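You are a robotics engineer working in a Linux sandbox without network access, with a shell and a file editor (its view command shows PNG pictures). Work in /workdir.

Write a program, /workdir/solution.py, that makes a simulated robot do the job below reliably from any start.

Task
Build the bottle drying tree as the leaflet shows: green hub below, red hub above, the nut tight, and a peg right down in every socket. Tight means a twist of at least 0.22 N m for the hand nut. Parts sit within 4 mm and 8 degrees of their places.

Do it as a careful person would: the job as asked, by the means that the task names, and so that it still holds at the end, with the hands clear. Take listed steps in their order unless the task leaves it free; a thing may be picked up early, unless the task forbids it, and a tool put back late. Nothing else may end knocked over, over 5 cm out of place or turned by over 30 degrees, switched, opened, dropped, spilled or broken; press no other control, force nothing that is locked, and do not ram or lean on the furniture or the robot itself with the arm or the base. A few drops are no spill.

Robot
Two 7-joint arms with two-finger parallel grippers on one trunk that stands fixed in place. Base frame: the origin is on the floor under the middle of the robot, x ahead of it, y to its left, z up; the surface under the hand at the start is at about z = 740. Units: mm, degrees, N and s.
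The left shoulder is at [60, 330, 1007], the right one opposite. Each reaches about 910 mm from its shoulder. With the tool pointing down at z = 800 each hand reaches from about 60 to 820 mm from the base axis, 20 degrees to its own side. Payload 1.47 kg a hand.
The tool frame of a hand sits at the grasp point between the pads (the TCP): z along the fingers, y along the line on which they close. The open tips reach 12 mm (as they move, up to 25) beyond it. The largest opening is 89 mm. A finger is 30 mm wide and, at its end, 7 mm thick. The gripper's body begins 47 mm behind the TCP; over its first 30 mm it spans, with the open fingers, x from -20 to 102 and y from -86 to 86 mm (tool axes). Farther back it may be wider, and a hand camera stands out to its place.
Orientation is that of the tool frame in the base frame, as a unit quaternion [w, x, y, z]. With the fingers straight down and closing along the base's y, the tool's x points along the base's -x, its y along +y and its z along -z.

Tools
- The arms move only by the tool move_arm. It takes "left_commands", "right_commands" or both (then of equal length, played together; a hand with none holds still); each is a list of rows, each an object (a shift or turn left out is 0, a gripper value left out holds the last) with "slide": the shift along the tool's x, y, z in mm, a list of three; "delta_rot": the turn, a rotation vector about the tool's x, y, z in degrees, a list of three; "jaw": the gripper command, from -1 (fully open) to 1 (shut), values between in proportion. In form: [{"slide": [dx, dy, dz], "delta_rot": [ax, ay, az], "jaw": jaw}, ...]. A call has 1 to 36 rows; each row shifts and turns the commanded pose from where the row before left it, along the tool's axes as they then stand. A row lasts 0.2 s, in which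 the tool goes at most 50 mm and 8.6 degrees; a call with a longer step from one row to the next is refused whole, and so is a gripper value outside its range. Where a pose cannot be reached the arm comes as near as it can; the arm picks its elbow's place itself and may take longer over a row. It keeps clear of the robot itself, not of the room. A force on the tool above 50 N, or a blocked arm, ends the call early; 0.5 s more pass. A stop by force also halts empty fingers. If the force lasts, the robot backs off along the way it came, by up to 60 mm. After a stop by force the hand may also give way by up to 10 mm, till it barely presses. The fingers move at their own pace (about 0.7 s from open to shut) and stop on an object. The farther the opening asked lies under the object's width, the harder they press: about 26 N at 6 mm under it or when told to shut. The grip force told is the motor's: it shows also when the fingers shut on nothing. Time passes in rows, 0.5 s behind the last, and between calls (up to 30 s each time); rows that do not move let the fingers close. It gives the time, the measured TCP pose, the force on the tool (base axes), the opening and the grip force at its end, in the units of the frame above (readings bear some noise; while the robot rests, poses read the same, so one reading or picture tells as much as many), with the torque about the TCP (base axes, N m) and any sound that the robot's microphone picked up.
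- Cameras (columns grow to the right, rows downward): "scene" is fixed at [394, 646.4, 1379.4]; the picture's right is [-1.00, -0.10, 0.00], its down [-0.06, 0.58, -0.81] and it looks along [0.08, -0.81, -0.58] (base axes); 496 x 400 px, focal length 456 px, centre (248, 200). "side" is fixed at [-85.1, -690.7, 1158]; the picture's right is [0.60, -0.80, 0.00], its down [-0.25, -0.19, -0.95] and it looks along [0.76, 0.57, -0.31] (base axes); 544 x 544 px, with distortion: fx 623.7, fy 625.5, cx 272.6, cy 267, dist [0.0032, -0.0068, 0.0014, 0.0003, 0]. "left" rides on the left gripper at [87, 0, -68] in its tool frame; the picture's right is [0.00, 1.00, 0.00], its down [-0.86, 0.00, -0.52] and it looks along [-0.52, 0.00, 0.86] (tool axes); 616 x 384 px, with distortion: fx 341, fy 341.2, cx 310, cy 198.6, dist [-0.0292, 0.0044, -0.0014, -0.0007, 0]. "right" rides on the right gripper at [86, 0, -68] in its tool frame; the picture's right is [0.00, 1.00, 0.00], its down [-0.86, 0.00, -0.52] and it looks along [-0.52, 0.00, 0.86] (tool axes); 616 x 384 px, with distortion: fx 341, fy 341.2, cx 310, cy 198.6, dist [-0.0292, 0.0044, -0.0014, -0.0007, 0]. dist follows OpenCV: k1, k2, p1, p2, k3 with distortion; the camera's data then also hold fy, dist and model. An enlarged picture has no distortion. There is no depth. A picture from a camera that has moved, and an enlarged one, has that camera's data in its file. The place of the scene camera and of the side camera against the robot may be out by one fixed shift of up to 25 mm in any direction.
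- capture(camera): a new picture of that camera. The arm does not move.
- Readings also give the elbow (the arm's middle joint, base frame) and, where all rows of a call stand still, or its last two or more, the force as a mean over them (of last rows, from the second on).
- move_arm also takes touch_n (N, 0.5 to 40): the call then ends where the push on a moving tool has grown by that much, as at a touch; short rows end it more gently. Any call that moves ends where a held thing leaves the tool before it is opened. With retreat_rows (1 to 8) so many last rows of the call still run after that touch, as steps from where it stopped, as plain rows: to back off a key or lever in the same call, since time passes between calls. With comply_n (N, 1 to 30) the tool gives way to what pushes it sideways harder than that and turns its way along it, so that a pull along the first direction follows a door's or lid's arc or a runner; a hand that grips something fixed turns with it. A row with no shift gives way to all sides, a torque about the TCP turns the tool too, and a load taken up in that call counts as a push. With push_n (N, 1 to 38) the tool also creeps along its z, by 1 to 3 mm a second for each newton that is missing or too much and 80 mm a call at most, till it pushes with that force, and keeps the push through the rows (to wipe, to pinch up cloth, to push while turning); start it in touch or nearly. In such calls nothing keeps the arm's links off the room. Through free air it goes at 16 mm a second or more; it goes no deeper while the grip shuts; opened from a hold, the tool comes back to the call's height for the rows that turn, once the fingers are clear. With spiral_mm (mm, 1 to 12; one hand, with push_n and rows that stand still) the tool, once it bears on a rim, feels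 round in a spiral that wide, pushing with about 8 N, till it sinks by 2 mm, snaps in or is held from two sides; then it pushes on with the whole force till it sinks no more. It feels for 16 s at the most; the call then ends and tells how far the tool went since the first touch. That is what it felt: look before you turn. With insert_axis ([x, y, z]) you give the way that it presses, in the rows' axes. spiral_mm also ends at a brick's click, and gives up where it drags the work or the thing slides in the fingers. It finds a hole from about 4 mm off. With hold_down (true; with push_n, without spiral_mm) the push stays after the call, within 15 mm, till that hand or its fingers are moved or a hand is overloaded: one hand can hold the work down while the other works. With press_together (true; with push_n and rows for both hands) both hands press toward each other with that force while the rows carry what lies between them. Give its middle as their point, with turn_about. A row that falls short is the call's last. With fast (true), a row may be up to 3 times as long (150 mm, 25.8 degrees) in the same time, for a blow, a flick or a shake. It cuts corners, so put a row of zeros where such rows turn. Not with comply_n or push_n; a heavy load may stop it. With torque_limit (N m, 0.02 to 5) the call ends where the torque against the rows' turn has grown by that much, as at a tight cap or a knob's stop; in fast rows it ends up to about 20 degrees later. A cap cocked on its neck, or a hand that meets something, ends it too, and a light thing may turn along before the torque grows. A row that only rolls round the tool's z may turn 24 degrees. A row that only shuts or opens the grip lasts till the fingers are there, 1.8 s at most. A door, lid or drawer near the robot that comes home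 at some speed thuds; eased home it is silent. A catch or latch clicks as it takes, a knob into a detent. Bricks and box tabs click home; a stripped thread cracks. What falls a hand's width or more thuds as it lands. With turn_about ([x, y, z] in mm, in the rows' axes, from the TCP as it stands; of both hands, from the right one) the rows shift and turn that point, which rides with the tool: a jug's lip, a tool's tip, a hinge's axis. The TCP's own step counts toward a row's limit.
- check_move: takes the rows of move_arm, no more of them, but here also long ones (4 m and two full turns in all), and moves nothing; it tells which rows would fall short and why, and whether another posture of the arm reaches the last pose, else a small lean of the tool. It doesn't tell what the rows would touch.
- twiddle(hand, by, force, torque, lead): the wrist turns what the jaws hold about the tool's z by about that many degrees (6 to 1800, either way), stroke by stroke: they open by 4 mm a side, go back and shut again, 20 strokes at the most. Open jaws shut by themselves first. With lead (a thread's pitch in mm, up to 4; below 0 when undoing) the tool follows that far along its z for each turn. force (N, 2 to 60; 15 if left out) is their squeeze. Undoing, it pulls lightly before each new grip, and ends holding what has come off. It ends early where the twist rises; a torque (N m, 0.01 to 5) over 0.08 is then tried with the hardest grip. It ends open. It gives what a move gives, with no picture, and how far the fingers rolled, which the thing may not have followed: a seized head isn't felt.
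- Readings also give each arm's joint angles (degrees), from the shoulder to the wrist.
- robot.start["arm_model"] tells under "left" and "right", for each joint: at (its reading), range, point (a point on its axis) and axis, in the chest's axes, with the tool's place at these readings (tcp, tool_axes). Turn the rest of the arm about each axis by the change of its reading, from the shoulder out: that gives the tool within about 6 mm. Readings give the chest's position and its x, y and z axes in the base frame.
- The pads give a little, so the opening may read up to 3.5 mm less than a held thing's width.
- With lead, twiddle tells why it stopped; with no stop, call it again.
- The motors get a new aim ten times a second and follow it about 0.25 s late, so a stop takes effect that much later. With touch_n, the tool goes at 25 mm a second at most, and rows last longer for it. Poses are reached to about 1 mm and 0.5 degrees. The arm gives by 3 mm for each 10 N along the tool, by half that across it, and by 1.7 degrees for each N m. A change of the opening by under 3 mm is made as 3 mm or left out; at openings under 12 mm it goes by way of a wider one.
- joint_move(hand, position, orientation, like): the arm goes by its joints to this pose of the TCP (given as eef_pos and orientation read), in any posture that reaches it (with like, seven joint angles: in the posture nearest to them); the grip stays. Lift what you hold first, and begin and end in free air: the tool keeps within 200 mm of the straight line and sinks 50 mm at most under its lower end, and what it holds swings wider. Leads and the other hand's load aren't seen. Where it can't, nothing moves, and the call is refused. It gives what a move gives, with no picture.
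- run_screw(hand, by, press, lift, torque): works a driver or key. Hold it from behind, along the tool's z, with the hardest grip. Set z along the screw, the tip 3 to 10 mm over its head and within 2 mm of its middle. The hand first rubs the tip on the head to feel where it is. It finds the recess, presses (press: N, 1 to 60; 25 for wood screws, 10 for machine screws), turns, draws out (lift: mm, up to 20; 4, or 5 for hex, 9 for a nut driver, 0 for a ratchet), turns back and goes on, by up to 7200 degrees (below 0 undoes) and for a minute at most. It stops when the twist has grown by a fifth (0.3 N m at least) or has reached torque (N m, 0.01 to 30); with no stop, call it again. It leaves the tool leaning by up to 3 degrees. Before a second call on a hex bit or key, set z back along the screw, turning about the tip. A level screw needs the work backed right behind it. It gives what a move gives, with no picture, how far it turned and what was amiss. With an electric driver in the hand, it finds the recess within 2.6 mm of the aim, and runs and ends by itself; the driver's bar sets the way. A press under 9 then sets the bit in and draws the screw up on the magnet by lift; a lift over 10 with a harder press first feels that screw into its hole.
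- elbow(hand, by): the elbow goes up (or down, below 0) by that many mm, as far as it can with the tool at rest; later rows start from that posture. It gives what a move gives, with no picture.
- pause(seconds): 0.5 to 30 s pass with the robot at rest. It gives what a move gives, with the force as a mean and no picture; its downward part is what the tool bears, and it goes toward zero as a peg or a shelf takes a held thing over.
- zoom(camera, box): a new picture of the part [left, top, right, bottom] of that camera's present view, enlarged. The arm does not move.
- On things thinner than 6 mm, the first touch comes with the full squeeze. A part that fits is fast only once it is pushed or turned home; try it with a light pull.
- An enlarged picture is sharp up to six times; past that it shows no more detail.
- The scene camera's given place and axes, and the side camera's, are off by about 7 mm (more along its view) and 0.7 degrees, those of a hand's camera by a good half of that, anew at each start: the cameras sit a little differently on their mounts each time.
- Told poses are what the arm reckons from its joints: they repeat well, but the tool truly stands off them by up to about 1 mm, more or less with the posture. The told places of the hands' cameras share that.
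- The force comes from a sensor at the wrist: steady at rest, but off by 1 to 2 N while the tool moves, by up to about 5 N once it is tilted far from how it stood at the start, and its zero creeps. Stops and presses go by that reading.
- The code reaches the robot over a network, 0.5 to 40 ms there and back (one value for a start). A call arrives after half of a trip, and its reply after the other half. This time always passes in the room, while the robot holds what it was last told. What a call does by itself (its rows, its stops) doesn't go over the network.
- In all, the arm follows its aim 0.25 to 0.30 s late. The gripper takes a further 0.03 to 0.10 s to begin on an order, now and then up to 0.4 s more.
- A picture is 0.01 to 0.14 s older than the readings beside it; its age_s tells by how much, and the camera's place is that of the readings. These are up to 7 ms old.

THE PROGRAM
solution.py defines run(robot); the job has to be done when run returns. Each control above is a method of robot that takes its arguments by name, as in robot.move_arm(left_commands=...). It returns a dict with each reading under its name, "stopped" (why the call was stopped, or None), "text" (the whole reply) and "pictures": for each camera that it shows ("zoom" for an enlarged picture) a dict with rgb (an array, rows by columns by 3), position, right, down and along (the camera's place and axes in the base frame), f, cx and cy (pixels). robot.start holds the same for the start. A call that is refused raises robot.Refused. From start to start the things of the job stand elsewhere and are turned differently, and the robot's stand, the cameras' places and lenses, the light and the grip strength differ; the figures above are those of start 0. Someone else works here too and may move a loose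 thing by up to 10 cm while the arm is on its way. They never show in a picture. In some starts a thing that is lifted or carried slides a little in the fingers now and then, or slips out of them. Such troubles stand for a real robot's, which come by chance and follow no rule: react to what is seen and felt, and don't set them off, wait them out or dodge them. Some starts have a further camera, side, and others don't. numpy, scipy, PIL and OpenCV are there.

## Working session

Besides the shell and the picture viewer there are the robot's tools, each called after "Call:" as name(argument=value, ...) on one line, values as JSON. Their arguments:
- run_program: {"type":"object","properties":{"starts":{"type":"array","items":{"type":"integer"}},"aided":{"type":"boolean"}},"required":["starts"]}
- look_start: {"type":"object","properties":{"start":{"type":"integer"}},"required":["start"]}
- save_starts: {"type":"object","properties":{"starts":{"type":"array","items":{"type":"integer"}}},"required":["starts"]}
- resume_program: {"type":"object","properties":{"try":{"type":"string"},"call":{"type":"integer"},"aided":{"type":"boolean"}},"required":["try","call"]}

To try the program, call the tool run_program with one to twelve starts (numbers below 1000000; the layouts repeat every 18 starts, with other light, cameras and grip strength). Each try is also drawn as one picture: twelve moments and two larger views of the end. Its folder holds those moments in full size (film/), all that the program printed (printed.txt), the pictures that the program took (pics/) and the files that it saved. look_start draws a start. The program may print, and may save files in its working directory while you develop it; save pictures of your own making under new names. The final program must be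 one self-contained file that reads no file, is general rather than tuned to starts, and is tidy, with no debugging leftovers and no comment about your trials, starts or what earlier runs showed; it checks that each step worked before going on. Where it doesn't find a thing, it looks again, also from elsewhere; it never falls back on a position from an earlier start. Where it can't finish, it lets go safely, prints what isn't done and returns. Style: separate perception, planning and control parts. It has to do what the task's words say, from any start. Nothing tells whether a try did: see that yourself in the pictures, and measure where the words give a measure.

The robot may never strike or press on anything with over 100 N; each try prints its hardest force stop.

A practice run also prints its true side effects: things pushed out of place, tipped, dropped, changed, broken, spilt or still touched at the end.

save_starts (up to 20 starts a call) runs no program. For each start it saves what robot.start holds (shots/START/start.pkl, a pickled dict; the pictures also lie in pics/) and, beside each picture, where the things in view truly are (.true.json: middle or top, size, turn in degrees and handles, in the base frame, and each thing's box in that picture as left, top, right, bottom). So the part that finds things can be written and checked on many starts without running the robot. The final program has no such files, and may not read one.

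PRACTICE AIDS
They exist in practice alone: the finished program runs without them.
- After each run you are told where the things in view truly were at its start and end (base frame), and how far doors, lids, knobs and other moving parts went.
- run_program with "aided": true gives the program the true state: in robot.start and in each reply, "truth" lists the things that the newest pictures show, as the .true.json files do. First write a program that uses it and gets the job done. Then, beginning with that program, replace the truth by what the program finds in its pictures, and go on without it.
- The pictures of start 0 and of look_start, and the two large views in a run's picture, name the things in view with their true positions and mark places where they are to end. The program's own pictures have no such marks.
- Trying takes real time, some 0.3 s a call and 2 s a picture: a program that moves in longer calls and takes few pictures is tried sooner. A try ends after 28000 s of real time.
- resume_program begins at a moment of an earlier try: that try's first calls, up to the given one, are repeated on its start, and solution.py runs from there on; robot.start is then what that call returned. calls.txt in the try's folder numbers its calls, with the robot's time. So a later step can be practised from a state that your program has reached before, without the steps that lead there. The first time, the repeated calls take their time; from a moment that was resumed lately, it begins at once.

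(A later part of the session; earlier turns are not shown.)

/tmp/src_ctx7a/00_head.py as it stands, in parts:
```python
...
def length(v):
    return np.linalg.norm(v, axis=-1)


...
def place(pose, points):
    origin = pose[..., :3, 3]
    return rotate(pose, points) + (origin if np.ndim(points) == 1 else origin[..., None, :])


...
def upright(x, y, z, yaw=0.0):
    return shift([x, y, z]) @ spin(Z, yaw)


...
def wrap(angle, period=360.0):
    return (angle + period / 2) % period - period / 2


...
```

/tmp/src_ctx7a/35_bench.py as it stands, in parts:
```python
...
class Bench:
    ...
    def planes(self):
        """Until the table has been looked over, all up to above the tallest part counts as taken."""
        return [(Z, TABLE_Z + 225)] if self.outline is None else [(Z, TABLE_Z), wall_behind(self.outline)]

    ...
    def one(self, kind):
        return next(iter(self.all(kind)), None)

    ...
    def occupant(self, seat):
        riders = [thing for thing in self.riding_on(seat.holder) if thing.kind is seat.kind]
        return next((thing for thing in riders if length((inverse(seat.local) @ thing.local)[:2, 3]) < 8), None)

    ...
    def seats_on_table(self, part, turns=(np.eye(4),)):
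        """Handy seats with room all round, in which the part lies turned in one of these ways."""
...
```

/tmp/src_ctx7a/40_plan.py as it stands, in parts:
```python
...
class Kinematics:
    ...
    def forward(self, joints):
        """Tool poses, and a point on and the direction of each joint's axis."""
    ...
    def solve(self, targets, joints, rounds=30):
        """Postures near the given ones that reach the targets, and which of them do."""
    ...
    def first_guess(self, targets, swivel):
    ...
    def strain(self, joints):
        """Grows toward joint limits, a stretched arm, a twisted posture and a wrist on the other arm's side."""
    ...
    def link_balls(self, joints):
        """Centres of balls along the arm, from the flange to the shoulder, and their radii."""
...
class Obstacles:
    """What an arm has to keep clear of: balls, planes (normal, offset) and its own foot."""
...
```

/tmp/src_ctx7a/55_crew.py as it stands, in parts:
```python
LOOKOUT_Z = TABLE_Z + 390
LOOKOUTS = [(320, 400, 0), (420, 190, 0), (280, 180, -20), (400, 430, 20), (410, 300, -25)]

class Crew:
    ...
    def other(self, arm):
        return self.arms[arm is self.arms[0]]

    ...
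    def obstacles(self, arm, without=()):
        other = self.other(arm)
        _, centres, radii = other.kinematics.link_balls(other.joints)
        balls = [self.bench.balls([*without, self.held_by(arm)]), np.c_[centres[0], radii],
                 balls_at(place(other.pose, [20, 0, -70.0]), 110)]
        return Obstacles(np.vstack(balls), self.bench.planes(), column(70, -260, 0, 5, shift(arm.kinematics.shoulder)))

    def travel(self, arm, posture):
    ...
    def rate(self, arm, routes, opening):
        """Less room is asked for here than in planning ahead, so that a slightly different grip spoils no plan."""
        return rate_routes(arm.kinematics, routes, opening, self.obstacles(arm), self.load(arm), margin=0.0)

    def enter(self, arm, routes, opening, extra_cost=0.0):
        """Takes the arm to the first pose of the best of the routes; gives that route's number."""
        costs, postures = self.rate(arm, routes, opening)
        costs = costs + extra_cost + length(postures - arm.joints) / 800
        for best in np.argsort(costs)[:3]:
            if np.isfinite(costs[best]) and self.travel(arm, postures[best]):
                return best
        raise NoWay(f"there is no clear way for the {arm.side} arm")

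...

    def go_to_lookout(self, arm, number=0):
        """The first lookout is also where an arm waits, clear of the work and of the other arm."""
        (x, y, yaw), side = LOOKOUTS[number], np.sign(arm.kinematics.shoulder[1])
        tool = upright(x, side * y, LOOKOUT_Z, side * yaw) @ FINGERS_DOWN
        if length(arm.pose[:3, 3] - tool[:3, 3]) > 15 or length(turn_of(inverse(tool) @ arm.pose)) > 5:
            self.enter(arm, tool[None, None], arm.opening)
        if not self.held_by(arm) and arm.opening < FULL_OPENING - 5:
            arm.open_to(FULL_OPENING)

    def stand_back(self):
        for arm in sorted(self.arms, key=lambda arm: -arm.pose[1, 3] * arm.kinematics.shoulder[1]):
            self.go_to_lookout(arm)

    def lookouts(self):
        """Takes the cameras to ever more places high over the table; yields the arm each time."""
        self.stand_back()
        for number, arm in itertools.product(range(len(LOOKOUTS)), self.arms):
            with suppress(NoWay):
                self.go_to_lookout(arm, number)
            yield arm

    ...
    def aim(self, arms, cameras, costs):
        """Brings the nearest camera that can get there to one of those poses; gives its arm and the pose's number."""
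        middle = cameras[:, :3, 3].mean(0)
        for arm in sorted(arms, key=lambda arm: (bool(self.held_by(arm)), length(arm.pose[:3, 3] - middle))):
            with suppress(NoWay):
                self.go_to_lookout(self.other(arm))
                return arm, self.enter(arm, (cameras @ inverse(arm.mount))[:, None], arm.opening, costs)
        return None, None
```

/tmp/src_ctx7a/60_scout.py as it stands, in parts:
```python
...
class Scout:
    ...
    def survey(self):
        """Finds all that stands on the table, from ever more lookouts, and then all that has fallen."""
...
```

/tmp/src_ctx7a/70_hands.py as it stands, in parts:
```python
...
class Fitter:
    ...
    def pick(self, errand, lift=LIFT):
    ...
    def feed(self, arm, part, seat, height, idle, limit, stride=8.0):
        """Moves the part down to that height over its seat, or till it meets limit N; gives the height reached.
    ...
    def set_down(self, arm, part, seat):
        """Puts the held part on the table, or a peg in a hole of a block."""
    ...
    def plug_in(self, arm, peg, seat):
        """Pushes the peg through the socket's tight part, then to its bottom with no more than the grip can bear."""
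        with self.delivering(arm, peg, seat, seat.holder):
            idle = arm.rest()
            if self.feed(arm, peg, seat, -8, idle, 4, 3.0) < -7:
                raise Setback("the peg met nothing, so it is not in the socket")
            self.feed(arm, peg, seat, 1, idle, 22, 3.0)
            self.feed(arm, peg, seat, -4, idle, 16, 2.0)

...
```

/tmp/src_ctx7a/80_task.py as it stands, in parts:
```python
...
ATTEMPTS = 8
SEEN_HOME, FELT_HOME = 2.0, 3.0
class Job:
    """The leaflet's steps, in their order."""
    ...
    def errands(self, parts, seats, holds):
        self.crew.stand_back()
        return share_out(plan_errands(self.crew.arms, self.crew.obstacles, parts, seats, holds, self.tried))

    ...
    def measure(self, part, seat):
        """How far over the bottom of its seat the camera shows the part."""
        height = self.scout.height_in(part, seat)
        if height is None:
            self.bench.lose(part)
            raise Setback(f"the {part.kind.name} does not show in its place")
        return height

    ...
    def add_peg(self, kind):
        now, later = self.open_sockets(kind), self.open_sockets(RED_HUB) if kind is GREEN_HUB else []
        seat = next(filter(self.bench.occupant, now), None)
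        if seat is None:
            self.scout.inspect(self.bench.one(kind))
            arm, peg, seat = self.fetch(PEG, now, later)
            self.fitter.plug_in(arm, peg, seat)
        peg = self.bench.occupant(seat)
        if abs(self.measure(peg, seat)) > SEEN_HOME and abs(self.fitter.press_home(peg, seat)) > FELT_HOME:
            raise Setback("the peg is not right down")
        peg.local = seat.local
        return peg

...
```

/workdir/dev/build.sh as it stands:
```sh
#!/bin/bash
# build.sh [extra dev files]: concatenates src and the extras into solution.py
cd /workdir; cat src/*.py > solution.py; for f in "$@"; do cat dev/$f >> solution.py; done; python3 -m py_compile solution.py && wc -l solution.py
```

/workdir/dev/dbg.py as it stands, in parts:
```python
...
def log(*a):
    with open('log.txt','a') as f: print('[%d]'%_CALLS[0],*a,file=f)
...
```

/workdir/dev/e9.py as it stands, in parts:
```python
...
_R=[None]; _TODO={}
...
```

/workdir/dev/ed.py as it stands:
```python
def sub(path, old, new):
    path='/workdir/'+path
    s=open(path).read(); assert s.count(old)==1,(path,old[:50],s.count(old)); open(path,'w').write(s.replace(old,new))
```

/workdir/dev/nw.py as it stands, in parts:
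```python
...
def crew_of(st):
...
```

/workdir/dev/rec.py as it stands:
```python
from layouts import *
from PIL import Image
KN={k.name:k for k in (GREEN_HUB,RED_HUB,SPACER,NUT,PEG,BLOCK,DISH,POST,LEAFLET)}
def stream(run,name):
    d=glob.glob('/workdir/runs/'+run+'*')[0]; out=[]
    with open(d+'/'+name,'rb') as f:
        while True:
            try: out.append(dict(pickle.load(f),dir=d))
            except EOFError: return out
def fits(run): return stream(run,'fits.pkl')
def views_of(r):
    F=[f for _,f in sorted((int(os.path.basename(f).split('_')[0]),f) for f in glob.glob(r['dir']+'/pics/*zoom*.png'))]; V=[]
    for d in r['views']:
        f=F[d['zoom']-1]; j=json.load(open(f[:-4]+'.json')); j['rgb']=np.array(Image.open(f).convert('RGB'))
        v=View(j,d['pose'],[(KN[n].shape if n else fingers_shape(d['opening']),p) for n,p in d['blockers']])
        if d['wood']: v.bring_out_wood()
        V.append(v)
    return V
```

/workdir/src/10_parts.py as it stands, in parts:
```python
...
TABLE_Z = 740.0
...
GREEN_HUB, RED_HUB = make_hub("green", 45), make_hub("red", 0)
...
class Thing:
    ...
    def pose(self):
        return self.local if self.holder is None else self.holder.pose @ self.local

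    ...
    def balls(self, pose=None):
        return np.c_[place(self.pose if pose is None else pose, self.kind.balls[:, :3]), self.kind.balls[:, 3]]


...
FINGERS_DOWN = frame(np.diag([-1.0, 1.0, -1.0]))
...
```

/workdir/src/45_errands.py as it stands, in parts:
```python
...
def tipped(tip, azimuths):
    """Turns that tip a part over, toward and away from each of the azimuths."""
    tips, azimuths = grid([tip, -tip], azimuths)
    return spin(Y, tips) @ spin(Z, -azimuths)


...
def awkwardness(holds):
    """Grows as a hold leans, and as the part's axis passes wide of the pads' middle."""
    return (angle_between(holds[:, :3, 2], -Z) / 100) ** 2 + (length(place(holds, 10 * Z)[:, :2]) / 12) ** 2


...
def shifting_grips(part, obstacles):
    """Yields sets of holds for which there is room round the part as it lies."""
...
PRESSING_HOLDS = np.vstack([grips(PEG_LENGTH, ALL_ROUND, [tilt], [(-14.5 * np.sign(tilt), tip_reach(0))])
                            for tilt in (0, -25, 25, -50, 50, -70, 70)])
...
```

```bash
cd /workdir && grep -c REFUSED runs/02*/log.txt runs/01[5-9]*/log.txt | grep -v ":0"; grep -h REFUSED runs/0*/log.txt | cut -d' ' -f2- | cut -c1-220 | sort | uniq -c | sort -rn | head; grep -n "REFUSED\|SETBACK\|press_home\|< height_in" runs/021_start61/log.txt | tail -42 | cut -c1-130
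```

```text
runs/020_start52/log.txt:4
runs/021_start54/log.txt:4
runs/021_start55/log.txt:2
runs/021_start61/log.txt:60
     70 REFUSED joint_move was refused: it found no way there; nothing moved
454:[1154] SETBACK joint_move was refused: it found no way there; nothing moved
455:[1154] REFUSED joint_move was refused: it found no way there; nothing moved
456:[1156] SETBACK joint_move was refused: it found no way there; nothing moved
457:[1156] REFUSED joint_move was refused: it found no way there; nothing moved
458:[1158] SETBACK joint_move was refused: it found no way there; nothing moved
459:[1158] REFUSED joint_move was refused: it found no way there; nothing moved
460:[1159] SETBACK joint_move was refused: it found no way there; nothing moved
461:[1159] REFUSED joint_move was refused: it found no way there; nothing moved
462:[1160] SETBACK joint_move was refused: it found no way there; nothing moved
463:[1160] REFUSED joint_move was refused: it found no way there; nothing moved
464:[1162] SETBACK joint_move was refused: it found no way there; nothing moved
465:[1162] REFUSED joint_move was refused: it found no way there; nothing moved
466:[1164] SETBACK joint_move was refused: it found no way there; nothing moved
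467:[1164] REFUSED joint_move was refused: it found no way there; nothing moved
468:[1164] SETBACK there is no clear way for the left arm
478:[1186] < height_in 2.62
479:[1186] > press_home  peg[365.   6. 791.] peg[367.   7. 789.]
480:[1198] SETBACK joint_move was refused: it found no way there; nothing moved
481:[1198] REFUSED joint_move was refused: it found no way there; nothing moved
482:[1199] SETBACK joint_move was refused: it found no way there; nothing moved
483:[1199] REFUSED joint_move was refused: it found no way there; nothing moved
484:[1201] SETBACK joint_move was refused: it found no way there; nothing moved
485:[1201] REFUSED joint_move was refused: it found no way there; nothing moved
486:[1203] SETBACK joint_move was refused: it found no way there; nothing moved
487:[1203] REFUSED joint_move was refused: it found no way there; nothing moved
488:[1204] SETBACK joint_move was refused: it found no way there; nothing moved
489:[1204] REFUSED joint_move was refused: it found no way there; nothing moved
490:[1205] SETBACK joint_move was refused: it found no way there; nothing moved
491:[1205] REFUSED joint_move was refused: it found no way there; nothing moved
492:[1207] SETBACK joint_move was refused: it found no way there; nothing moved
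493:[1207] REFUSED joint_move was refused: it found no way there; nothing moved
494:[1209] SETBACK joint_move was refused: it found no way there; nothing moved
495:[1209] REFUSED joint_move was refused: it found no way there; nothing moved
496:[1210] SETBACK joint_move was refused: it found no way there; nothing moved
497:[1210] REFUSED joint_move was refused: it found no way there; nothing moved
498:[1211] SETBACK joint_move was refused: it found no way there; nothing moved
499:[1211] REFUSED joint_move was refused: it found no way there; nothing moved
500:[1213] SETBACK joint_move was refused: it found no way there; nothing moved
501:[1213] REFUSED joint_move was refused: it found no way there; nothing moved
502:[1215] SETBACK joint_move was refused: it found no way there; nothing moved
503:[1215] REFUSED joint_move was refused: it found no way there; nothing moved
504:[1215] SETBACK there is no clear way for the left arm
```

```bash
cd /workdir && grep -n "" runs/021_start61/calls.txt | sed -n '1196,1201p' | cut -c1-330; cat > /tmp/a.py <<'E'
import sys; sys.path.insert(0,'/workdir/dev')
from nw import *
for st in stream('021_start61','noway.pkl')[:1]:
    crew,arms=crew_of(st); arm=arms[st['arm']]; o=crew.other(arm); k=arm.kinematics
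    dis=10*awkwardness(PRESSING_HOLDS)
    for a in crew.arms:
        o=crew.other(a)
        costs,post=crew.rate(a,st['routes'],st['opening']); costs=costs+dis
        print(a.side,'other',o.joints,o.pose[:3,3])
        for i in np.argsort(costs)[:6]:
            if np.isfinite(costs[i]):
                t,c,r=a.kinematics.link_balls(post[i]); t2,c2,r2=o.kinematics.link_balls(o.joints)
                D=length(c[0][:,None]-c2[0][None])-r[:,None]-r2[None]
                print('  %.1f'%costs[i],post[i].round(),'link gap %.0f'%D.min(),np.unravel_index(D.argmin(),D.shape),'wrist',c[0,2].round(),'hand gap %.0f'%(length(c[0]-place(o.pose,[20,0,-70.]))-r-110).min())
E
OMP_NUM_THREADS=1 python3 /tmp/a.py
```

```text
left other [-68.7 -48.5  28.7 121.9  21.7 101.9 135.9] [ 319.8 -400.1 1130.5]
  1.8 [  81.   16.   -3.  110.  -35.   80. -126.] link gap 10 (np.int64(1), np.int64(8)) wrist [ 150. -114. 1138.] hand gap 111
  1.8 [ 81.  16.  -3. 110. -35.  80. 134.] link gap 10 (np.int64(1), np.int64(8)) wrist [ 150. -114. 1138.] hand gap 111
  1.8 [  81.   16.   -3.  110.  -35.   80. -106.] link gap 10 (np.int64(1), np.int64(8)) wrist [ 150. -114. 1138.] hand gap 111
  1.8 [ 81.  16.  -3. 110. -35.  80. 114.] link gap 10 (np.int64(1), np.int64(8)) wrist [ 150. -114. 1138.] hand gap 111
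  1.8 [ 81.  16.  -3. 110. -35.  80. -86.] link gap 10 (np.int64(1), np.int64(8)) wrist [ 150. -114. 1138.] hand gap 111
  1.8 [ 81.  16.  -3. 110. -35.  80.  94.] link gap 10 (np.int64(1), np.int64(8)) wrist [ 150. -114. 1138.] hand gap 111
right other [ 75.4  16.6   0.4 102.5 -36.4  84.9  89. ] [311.7 -83.7 958.5]
```

```bash
cd /workdir && cat > /tmp/a.py <<'E'
import sys; sys.path.insert(0,'/workdir/dev')
from nw import *
st=stream('021_start61','noway.pkl')[0]
crew,arms=crew_of(st)
for a in crew.arms:
    k=a.kinematics; side=np.sign(k.shoulder[1])
    for x,y,yaw in LOOKOUTS[:2]:
        tool=upright(x,side*y,LOOKOUT_Z,side*yaw)@FINGERS_DOWN
        for sw in (0,-55,55):
            j,ok=k.solve(tool[None],k.first_guess(tool[None],sw)); j[:,6]=wrap(j[:,6])
            print(a.side,x,y,sw,j[0].round(),ok,k.strain(j),k.forward(j)[1][0,3].round())
E
OMP_NUM_THREADS=1 python3 /tmp/a.py
```

```text
left 320 400 0 [-15. -38.  -0. 123.  -0.  95. 165.] [ True] [inf] [ -76.  293. 1269.]
left 320 400 -55 [  38.  -48.  -29.  122.  -21.  102. -166.] [ True] [inf] [ -72.  466. 1236.]
left 320 400 55 [-68. -48.  29. 122.  21. 102. 136.] [ True] [0.08] [  14.  146. 1236.]
left 420 190 0 [  21.  -17.   -0.  107.   -0.   89. -159.] [ True] [0.69] [  29.  342. 1303.]
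left 420 190 -55 [  84.  -27.  -46.  106.  -19.   93. -140.] [ True] [0.17] [  86.  436. 1284.]
left 420 190 55 [ -41.  -27.   46.  106.   19.   93. -177.] [ True] [inf] [   8.  234. 1284.]
right 320 400 0 [-15. -38.   0. 123.   0.  95. 165.] [ True] [inf] [ -76. -293. 1269.]
right 320 400 -55 [  38.  -48.  -29.  122.  -21.  102. -166.] [ True] [inf] [ -72. -466. 1236.]
right 320 400 55 [-68. -48.  29. 122.  21. 102. 136.] [ True] [0.08] [  14. -146. 1236.]
right 420 190 0 [  21.  -17.    0.  107.   -0.   89. -159.] [ True] [0.69] [  29. -342. 1303.]
right 420 190 -55 [  84.  -27.  -46.  106.  -19.   93. -140.] [ True] [0.17] [  86. -436. 1284.]
right 420 190 55 [ -41.  -27.   46.  106.   19.   93. -177.] [ True] [inf] [   8. -234. 1284.]
```

```bash
cd /workdir && python3 - <<'E'
import sys; sys.path.insert(0,'dev')
from ed import sub
f='src/55_crew.py'
sub(f,"""LOOKOUT_Z = TABLE_Z + 390
LOOKOUTS = [""","""# Perches (x, y, yaw) of the left hand high over the table; the right hand's are their mirror images.
PERCH_Z = TABLE_Z + 390
WAITING_PLACE = (320, 400, 25)
LOOKOUTS = [""")
sub(f,"np.c_[centres[0], radii],","np.c_[centres[0], radii + 25],")
sub(f,"""        for best in np.argsort(costs)[:3]:
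            if np.isfinite(costs[best]) and self.travel(arm, postures[best]):
                return best
""","""        for _ in range(3):
            best = costs.argmin()
            if np.isfinite(costs[best]) and self.travel(arm, postures[best]):
                return best
            costs += 5 * np.exp(-length(postures - postures[best], ) / 30)
""".replace("length(postures - postures[best], )","length((postures - postures[best])[:, :6])"))
sub(f,'''    def go_to_lookout(self, arm, number=0):
        """The first lookout is also where an arm waits, clear of the work and of the other arm."""
        (x, y, yaw), side = LOOKOUTS[number], np.sign(arm.kinematics.shoulder[1])
        tool = upright(x, side * y, LOOKOUT_Z, side * yaw) @ FINGERS_DOWN
''','''    def perch(self, arm, perch=WAITING_PLACE):
        (x, y, yaw), side = perch, np.sign(arm.kinematics.shoulder[1])
        tool = upright(x, side * y, PERCH_Z, side * yaw) @ FINGERS_DOWN
''')
sub(f,"""            self.go_to_lookout(arm)

""","""            self.perch(arm)

""")
sub(f,"""        for number, arm in itertools.product(range(len(LOOKOUTS)), self.arms):
            with suppress(NoWay):
                self.go_to_lookout(arm, number)
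""","""        for lookout, arm in itertools.product(LOOKOUTS, self.arms):
            with suppress(NoWay):
                self.perch(arm, lookout)
""")
sub(f,"self.go_to_lookout(self.other(arm))","self.perch(self.other(arm))")
E
grep -n "go_to_lookout\|LOOKOUT_Z" src/*.py dev/*.py; cd dev; export OMP_NUM_THREADS=1; (timeout 570 python3 mock.py 0 1 2 3 4 5 6 7 8 > /tmp/o1 2>&1 &  timeout 570 python3 mock.py 9 10 11 12 13 14 15 16 17 > /tmp/o2 2>&1; wait); cat /tmp/o1 /tmp/o2 | grep -v "^The"
```

```text
0 calls 619 cpu 30 l-48:1.2 l-44:1.7 r-30:0.8 r0:1.2 l30:1.0 l-30:0.9 r15:0.9 r-15:0.8 r-45:1.0 l15:0.9 l-15:0.9 r-15:0.8 min leeway 56
1 calls 621 cpu 31 l-48:1.2 l-44:1.6 r-30:0.8 r0:1.2 l30:1.0 r15:0.8 l-15:0.8 r-15:0.7 l30:1.0 r-15:0.8 l-15:0.8 r-30:0.8 min leeway 56
2 calls 644 cpu 52 l-48:1.3 l-44:1.6 r-30:1.0 r16:1.4 l0:1.2 r30:1.2 l15:0.9 r-15:0.8 l-30:0.8 l65:1.3 r-15:0.9 r-15:0.8 l-15:0.8 min leeway 56
3 calls 612 cpu 24 l-42:1.2 l-44:1.7 r-30:1.0 r0:1.5 r-15:1.0 r30:1.0 l30:0.9 l-15:0.9 l65:1.3 r15:1.0 r15:1.0 l-15:0.9 min leeway 56
4 calls 641 cpu 71 l-48:1.2 l-44:1.6 r-30:1.2 r4:1.2 l0:1.5 r30:1.2 l30:1.0 l15:1.0 r-15:0.9 l65:1.4 r15:1.0 r15:1.0 l-15:0.9 min leeway 56
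5 calls 625 cpu 24 r-48:1.4 l-44:1.3 r-30:0.9 r0:1.2 r-45:1.2 l15:1.0 r15:1.0 l-15:0.9 l-45:1.3 r15:1.0 l15:1.0 r-15:0.9 min leeway 49
6 calls 620 cpu 23 l-42:1.2 l-44:1.3 l-30:1.1 l0:1.4 r-45:1.3 l-30:1.1 l15:1.0 r-15:0.9 l-45:1.2 r15:1.0 l15:1.0 r15:1.0 min leeway 56
7 calls 617 cpu 28 l-42:1.7 r-44:1.5 r-30:0.9 r0:1.2 l15:1.0 r30:0.9 r-15:0.9 l-15:0.8 l15:0.9 r15:0.9 l-15:0.9 r-15:0.8 min leeway 56
8 calls 619 cpu 26 l-48:0.9 l-44:1.3 l-30:1.0 l0:1.3 r-45:1.3 r15:0.9 l-15:0.9 l-15:0.8 r-15:0.9 r-30:0.9 l15:0.9 l-15:0.9 min leeway 56
9 calls 654 cpu 54 r-48:1.1 l-44:1.4 r-30:1.5 r4:1.2 l0:1.4 r30:1.0 r-15:0.9 l-30:0.9 l-15:0.8 l65:1.3 r15:1.0 r15:1.0 l-15:0.8 min leeway 56
10 calls 614 cpu 26 l-48:1.1 l-44:1.6 r-30:0.8 r0:1.3 l30:1.0 l-15:0.9 r-30:0.9 r-15:0.7 r-45:1.1 l-15:0.9 r-15:0.8 l-15:0.8 min leeway 49
11 calls 619 cpu 26 l-48:1.1 l-44:1.5 r-30:0.9 r0:1.4 r15:1.0 r30:1.0 r-15:0.9 l-15:0.7 l-45:1.0 r15:1.0 l-15:0.8 l-15:0.8 min leeway 56
12 calls 617 cpu 28 l-48:1.2 l-44:1.6 r-30:0.8 r0:1.3 l30:0.9 r-30:0.9 l15:0.9 r-15:0.8 r30:1.0 l-15:0.8 l-15:0.8 r-15:0.7 min leeway 42
13 calls 618 cpu 22 l-48:1.3 l-44:1.5 r-30:0.8 r0:1.2 l30:1.2 l-15:1.0 r-15:0.9 r15:0.9 r65:1.5 l15:1.1 r-15:0.8 r-15:0.8 min leeway 56
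14 calls 617 cpu 27 l-42:1.0 l-44:1.2 l-30:1.1 r0:2.0 r-45:1.1 r30:1.0 l-15:0.9 l-15:0.8 l30:1.0 r-15:0.8 r-15:0.8 l-15:0.8 min leeway 56
15 calls 625 cpu 26 l-48:1.1 l-44:1.4 r-30:0.8 r0:1.2 l30:1.0 l15:1.0 r15:1.0 r15:0.9 r30:1.0 r15:0.9 l-30:0.9 l-15:0.9 min leeway 56
16 calls 618 cpu 23 r-48:1.5 l-44:1.3 r-30:0.9 r0:1.3 l30:1.2 r30:1.0 r-15:1.0 r15:1.0 l65:1.5 l15:1.1 l15:1.0 r-15:0.9 min leeway 56
17 calls 623 cpu 26 l-42:1.2 l-44:1.4 r-30:0.8 r0:1.2 r-30:0.8 r15:0.8 l-15:0.8 r-15:0.8 l30:0.9 l-15:0.8 r-15:0.8 l-15:0.8 min leeway 42
```

```bash
cd /workdir && grep -n "" runs/021_start61/log.txt | grep -v "REFUSED\|joint_move" | awk -F: '$1>225' | tr -s ' ' | grep -v "fit .* \(dish\|block\)" | cut -c1-170 | sed -n 1,100p
```

```text
227:[636] > track_down nut[407. 32. 966.]
228:[636] > lose nut[407. 32. 966.]
229:[636] > height_in nut[407. 32. 966.] nut[381. 21. 934.] 1.00 0.00
230:[640] fit 123 nut sup 0.36 at [381.05 20.9 938.38] yaw -3.4 op 88.9 d [-0.26 0.02 4.38 -0.04 -0.05 0.67]
231:[644] tumbled 124 nut sup 0.97 at [566.99 144.56 762.82] yaw 90.0 op 88.9 axis [-0. -0. -1.]
232:[654] tumbled 125 nut sup 0.93 at [567.89 144.01 763.76] yaw -30.2 op 88.9 axis [ 0. -0. -1.]
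233:[654] > regain nut[407. 32. 966.] [567.89 144.01 763.76 173.69 -46.86 0.22]
234:[657] > inspect_tree 
235:[662] fit 126 red hub sup 0.96 at [380.89 20.01 873.96] yaw 84.0 op 88.9 d [-1.43 0.02 -0.08 -0.02 -0. -1.9 ]
236:[666] > plan_relay 
237:[666] < plan_relay errand(3.26 right nut[568. 144. 764.] tilt -116 to nut[ 560. -140. 740.])
238:[666] > pick errand(3.26 right nut[568. 144. 764.] tilt -116 to nut[ 560. -140. 740.]) 60.00
239:[672] fit 127 nut sup 0.98 at [567.65 143.91 763.83] yaw 89.9 op 50.7 d [-0.08 -0.31 -0.07 0.35 0.13 -0.13]
240:[675] fit 128 nut sup 0.93 at [568.01 143.83 763.69] yaw 90.1 op 50.7 d [-0.06 0.36 0.14 -0.02 0.08 -0.14]
241:[678] fit 129 nut sup 1.00 at [567.75 143.61 763.84] yaw 90.0 op 50.7 d [-0.19 -0.24 -0.14 -0.06 0.13 0.06]
242:[680] > set_down right nut[567. 144. 824.] nut[ 560. -140. 740.]
243:[684] > take_bearings right nut[ 565. -130. 777.] 
244:[690] fit 130 nut sup 0.97 at [ 0.43 0.06 17.37] yaw 0.6 op 38.7 d [ 0.08 -0.42 -0.13 0.17 0.06 0.15]
245:[690] fit 131 nut sup 0.96 at [ 0.42 0.07 17.37] yaw 0.6 op 38.7 d [ 0.08 -0.42 -0.12 0.21 0.06 0.15]
246:[696] feed to 6.0 -> 6.0 F [-0.11 -0.18 -0.12] off [-11.84 0.49 24.6 0.02 90.04 0.21] op 38.7
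247:[698] stop: move_arm touch
248:[700] stop: move_arm touch
249:[701] feed to -10.0 -> 1.0 F [ 0.05 -0.15 0.45] off [-12.08 0.69 19.6 0.02 90.04 0.21] op 38.7
250:[701] > let_go right nut[ 567. -130. 760.]
251:[704] > survey 
252:[704] > lose nut[ 566. -130. 759.]
256:[713] > track_down nut[ 566. -130. 759.]
257:[713] > lose nut[ 566. -130. 759.]
258:[718] tumbled 135 nut sup 0.79 at [ 561.25 -124.31 753.64] yaw -30.3 op 88.9 axis [-0.52 -0.86 0.01]
259:[728] tumbled 136 nut sup 0.73 at [ 560.74 -126.85 758.44] yaw 148.6 op 88.9 axis [-0.51 -0.86 0. ]
260:[728] > regain nut[ 566. -130. 759.] [ 560.74 -126.85 758.44 30.07 -91.49 63.23]
261:[731] > plan_relay 
262:[731] < plan_relay errand(2.98 right nut[ 561. -127. 758.] tilt 61 to nut[ 380. -210. 740.])
263:[731] > pick errand(2.98 right nut[ 561. -127. 758.] tilt 61 to nut[ 380. -210. 740.]) 60.00
264:[736] fit 137 nut sup 0.88 at [ 560.8 -126.75 758.21] yaw -30.7 op 50.7 d [-0.18 -0.11 -0.12 -0.14 -0.01 -0.02]
265:[739] fit 138 nut sup 0.88 at [ 560.7 -127.05 757.98] yaw -30.7 op 50.7 d [-0.15 -0.22 0.3 0.13 -0.03 -0.07]
266:[742] fit 139 nut sup 0.81 at [ 560.44 -127.12 758.15] yaw -31.0 op 50.7 d [-0.01 0.23 0.2 0.12 -0.16 -0.04]
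267:[744] > set_down right nut[ 560. -127. 816.] nut[ 380. -210. 740.]
268:[749] > take_bearings right nut[ 380. -210. 758.] 
269:[755] fit 140 nut sup 0.83 at [-16.22 -0.03 26.82] yaw -123.3 op 35.9 d [ 0.19 -0.84 -0.34 0.06 0.54 -6.32]
270:[755] fit 141 nut sup 0.82 at [-16.3 0.14 27.31] yaw -124.3 op 35.9 d [ 0.16 -0.91 -0.66 1.3 0.1 -6.59]
271:[761] feed to 6.0 -> 6.4 F [ 0.18 0.19 -0.07] off [ 0.12 -0.25 6.45 -0.04 -0.01 0.11] op 35.9
272:[763] stop: move_arm touch
273:[765] stop: move_arm touch
274:[766] feed to -10.0 -> 0.5 F [0.29 0.14 0.31] off [-0.07 0.04 0.48 -0.12 0.05 0.13] op 35.9
275:[766] > let_go right nut[ 380. -210. 740.]
276:[769] > survey 
280:[780] fit 145 nut sup 0.90 at [ 380.3 -209.29 739.97] yaw -60.7 op 88.9 d [-0.22 -0.3 -0.03 -0. -0. -0.71]
281:[780] > pick errand(1.72 left nut[ 380. -209. 740.] tilt 0 to nut[381. 21. 934.]) 60.00
282:[786] fit 146 nut sup 0.92 at [ 379.82 -210. 740.06] yaw -120.6 op 50.7 d [ 0.85 -0.06 0.06 0. 0. 0.08]
283:[789] fit 147 nut sup 0.95 at [ 379.74 -209.85 740.12] yaw -120.8 op 50.7 d [-0.08 -0.14 0.06 -0. -0. -0.12]
284:[792] fit 148 nut sup 0.91 at [ 379.65 -210.15 740.17] yaw -120.6 op 50.7 d [ 0.3 0.07 0.05 0. -0. 0.16]
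285:[794] > screw_on left nut[ 380. -210. 800.] nut[381. 21. 934.]
286:[798] > take_bearings left nut[382. 20. 965.] red hub[381. 21. 874.]
287:[806] fit 149 nut sup 0.79 at [ 0.16 -0.07 28.67] yaw -179.6 op 37.2 d [ 0.25 0.11 0.26 -0.03 0.06 -0.48]
288:[806] fit 150 nut sup 0.85 at [ 0.67 0.04 28.47] yaw -179.5 op 37.2 d [ 0.23 0.17 0.46 1.35 -0.3 -0.61]
289:[806] fit 151 red hub sup 0.92 at [380.42 20.24 873.69] yaw 84.0 op 37.2 d [-1.23 0.51 -0.35 -0.01 -0. -0.01]
290:[813] stop: move_arm touch
291:[817] feed to 7.0 -> 8.1 F [-2.09 -1.7 2.12] off [ 0.15 -0.04 8.08 0.04 -0.34 0.07] op 35.9
292:[820] stop: move_arm touch
293:[821] feed to 5.0 -> 8.1 F [ 0.37 1.24 -1.86] off [ 0.15 -0.04 8.08 0.04 -0.34 0.07] op 35.9
294:[822] twiddle 1150.0 7 [380.8, 20.0, 966.1]
295:[823] twiddle 900.0 6 [380.5, 19.8, 962.7]
296:[824] stop: twiddle the twist at the wrist rose to the torque asked for
297:[824] twiddle 123.0 3 [380.7, 20.2, 962.7]
298:[824] > tighten left 0.31 8.00
299:[837] < twist_felt -0.00
300:[845] < twist_felt -0.14
301:[851] < twist_felt 0.14
302:[857] < twist_felt 0.25
303:[863] < twist_felt 0.34
304:[869] < twist_felt 0.25
305:[875] < twist_felt 0.27
306:[881] < twist_felt 0.37
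307:[887] < twist_felt 0.36
308:[887] < tighten 0.33
309:[887] > let_go left nut[381. 19. 931.]
310:[890] > height_in nut[381. 20. 934.] nut[381. 20. 934.]
311:[893] fit 152 nut sup 0.91 at [380.51 19.92 933.96] yaw -98.3 op 50.4 d [-0.1 -0.29 0.31 -0.1 -0.01 27.64]
312:[893] < height_in 0.31
313:[893] > inspect_tree 
314:[896] fit 153 red hub sup 0.94 at [381.19 20.15 873.65] yaw 84.9 op 50.4 d [-0.01 -0.77 -0.04 -0.01 0.01 0.98]
315:[896] > inspect green hub[382. 20. 774.]
316:[905] fit 154 green hub sup 0.91 at [380.71 20.25 773.99] yaw 177.0 op 50.4 d [ 0.9 -0.39 -0.33 -0.01 0. 1.95]
317:[909] > pick errand(0.96 left peg[603. 267. 745.] tilt 15 to peg[366. 7. 788.]) 60.00
318:[914] fit 155 peg sup 0.99 at [601.94 267.28 745.03] yaw -59.2 op 29.1 d [-0.69 -0.97 0.03 0.11 0.18 -0. ]
319:[917] fit 156 peg sup 1.00 at [601.62 267.38 745.06] yaw -59.2 op 29.1 d [-0.25 -0.23 0.03 -0.02 0.06 -0. ]
320:[920] fit 157 peg sup 0.94 at [602.01 267.68 745.09] yaw -59.2 op 29.1 d [-0.06 0.49 0.03 0.07 0.09 -0. ]
321:[922] > plug_in left peg[602. 267. 804.] peg[366. 7. 788.]
322:[926] INJECT slide, truly [-25.3 -0.07 104.43 0.51 165.17 0.32]
323:[926] > take_bearings left peg[345. 10. 818.] green hub[381. 20. 774.]
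324:[934] fit 158 peg sup 0.38 at [-47.25 0.65 113.54] yaw 179.5 op 11.2 d [-0.02 0.69 -0.13 0.06 -0.39 -0. ]
325:[934] fit 159 peg sup 0.83 at [-30.09 -0.3 110.68] yaw 179.6 op 11.2 d [ 0.65 -4.97 8.96 9.87 0.44 0. ]
326:[934] fit 160 green hub sup 0.84 at [380.57 20.27 773.88] yaw 177.1 op 11.2 d [ 0.14 -0.02 -0.11 -0.01 -0. 0.06]
327:[944] feed to 21.0 -> 21.3 F [ 0.3 -0.29 0.05] off [-0.31 -0.12 21.3 -0.23 -0.06 -0.24] op 11.2
328:[953] feed to -8.0 -> 13.0 F [0.03 0.13 4.06] off [-0.2 -0.16 13.03 -0.23 -0.06 -0.24] op 11.2
329:[965] feed to 1.0 -> 0.6 F [-1.16 0.74 5.98] off [-0.78 -0.28 0.57 -0.21 0.45 -0.25] op 11.2
330:[973] feed to -4.0 -> -4.8 F [-0.99 0.84 6.2 ] off [-0.84 -0.34 -4.84 -0.18 0.24 -0.15] op 11.2
331:[973] > let_go left peg[369. 9. 785.]
332:[976] > height_in peg[366. 7. 788.] peg[366. 7. 788.]
```

```bash
cd /workdir && python3 - <<'E'
import sys; sys.path.insert(0,'dev')
from ed import sub
f='src/70_hands.py'
sub(f,"self.feed(arm, peg, seat, -4, idle, 16, 2.0)","self.feed(arm, peg, seat, -9, idle, 16, 2.0)")
f='src/80_task.py'
sub(f,"""        peg = self.bench.occupant(seat)
        if abs(self.measure(peg, seat)) > SEEN_HOME and""","""        peg, leeway = self.bench.occupant(seat), SEEN_HOME if self.setbacks < ATTEMPTS / 2 else FELT_HOME
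        if abs(self.measure(peg, seat)) > leeway and""")
E
grep -n "" runs/021_start54/log.txt | grep -n "INJECT\|SOUND\|regain\|> pick" | tr -s ' ' | cut -c1-170 | head -30; cat runs/021_start54/printed.txt | head -20
```

```text
37:37:[107] > pick errand(1.20 left green hub[377. 53. 740.] tilt -48 to green hub[566. -76. 774.]) 60.00
42:42:[126] INJECT drop green hub[538. -67. 964.]
43:43:[127] SOUND heard thud
63:63:[167] > regain green hub[538. -67. 964.] [525.26 -60.4 776.14 51.73 -69.6 -88.68]
66:66:[178] > pick errand(2.15 right green hub[525. -60. 776.] tilt -48 to green hub[566. -76. 774.]) 60.00
87:87:[254] > pick errand(1.67 left spacer[572. 109. 740.] tilt -44 to spacer[566. -75. 834.]) 60.00
92:92:[275] INJECT drop spacer[588. -91. 965.]
93:93:[276] SOUND heard thud, thud
123:123:[326] > regain spacer[588. -91. 965.] [ 586.93 -246.55 754.97 32.86 88.29 -51.52]
128:128:[336] > pick errand(2.87 right spacer[ 587. -247. 755.] tilt 75 to spacer[500. 70. 740.]) 60.00
163:163:[416] > pick errand(1.24 right spacer[ 320. -140. 740.] tilt -44 to spacer[566. -75. 834.]) 60.00
184:184:[488] > pick errand(0.79 right red hub[ 360. -238. 740.] tilt -30 to red hub[566. -75. 874.]) 60.00
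189:189:[505] INJECT drop red hub[541. -88. 965.]
190:190:[506] SOUND heard thud, thud
191:191:[507] SOUND heard thud
Setback with the green hub on the post: injected drop of the green hub
Setback with the spacer on the post: injected drop of the spacer
Setback with the spacer on the post: there is no clear way for the right arm
Setback with the red hub on the post: injected drop of the red hub
Setback with the red hub on the post: the red hub is nowhere to be found
Setback with the red hub on the post: the red hub is nowhere to be found
Setback with the red hub on the post: the red hub is nowhere to be found
Setback with the red hub on the post: the red hub is nowhere to be found
Not done: the red hub on the post; the nut tight; peg 1 in the green hub; peg 2 in the green hub; peg 3 in the green hub
```

```bash
cd /workdir && cat dev/mkresume.py dev/once.py; sed -n '530,534p' runs/021_start57/calls.txt | cut -c1-150
```

```text
"""mkresume.py RUN CALL: writes resume.py, which defines revive(robot) -> Job in the state of that setback."""
from rec import *
import base64
st=[s for s in stream(sys.argv[1],'states.pkl') if s['call']==int(sys.argv[2])][-1]
open('/workdir/dev/resume.py','w').write('''
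import base64
_ST=pickle.loads(base64.b64decode(%r))
def revive(robot):
    def init(self,link,side):
        a=_ST['arms'][side]; self.link,self.side=link,side
        self.kinematics=Kinematics.__new__(Kinematics); self.kinematics.__dict__.update(a['kin']); self.mount=a['mount']
        self.rest(); self.lens=View(link.call("capture",camera=side)["pictures"][side],self.mount)
    Arm.__init__=init
    job=Job(robot); arms={a.side:a for a in job.crew.arms}
    T=[Thing(next(k for k in _KINDS if k.name==n),l) for n,l,h,a in _ST['things']]
    for t,(n,l,h,a) in zip(T,_ST['things']): t.holder=arms[h] if isinstance(h,str) else None if h is None else T[h]; t.astray=a
    job.bench.things,job.bench.outline=T,_ST['outline']; job.done=[T[i] for i in _ST['done']]; job.scout.calibrated=set(job.crew.arms)
    return job
'''%base64.b64encode(pickle.dumps(st)))
ATTEMPTS=4
530 755.1 s joint_move
531 756.8 s joint_move
532 757.8 s pause
533 761.7 s capture
534 761.9 s zoom
```

```bash
cd /workdir && cat > dev/e10.py <<'E'

# injected flip of a hub
_stack=Job.stack; _FLIP=[True]
def _st(self,kind):
    if _FLIP[0]:
        _FLIP[0]=False; k=(GREEN_HUB,RED_HUB)[_R[0].integers(2)]
        if _R[0].random()<0.6:
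            part=self.bench.one(k); holds=list(shifting_grips(part,Obstacles(self.bench.balls(),self.bench.planes())))[-1]
            E=self.errands([part],self.bench.seats_on_table(part,tipped(180,[0,45])),holds)
            log('INJECT flip',len(E))
            if E:
                self.fitter.set_down(*self.pick(E[0])); self.scout.survey()
    return _stack(self,kind)
Job.stack=_st
E
dev/build.sh dbg.py e9.py e10.py
```

```text
2256 solution.py
```

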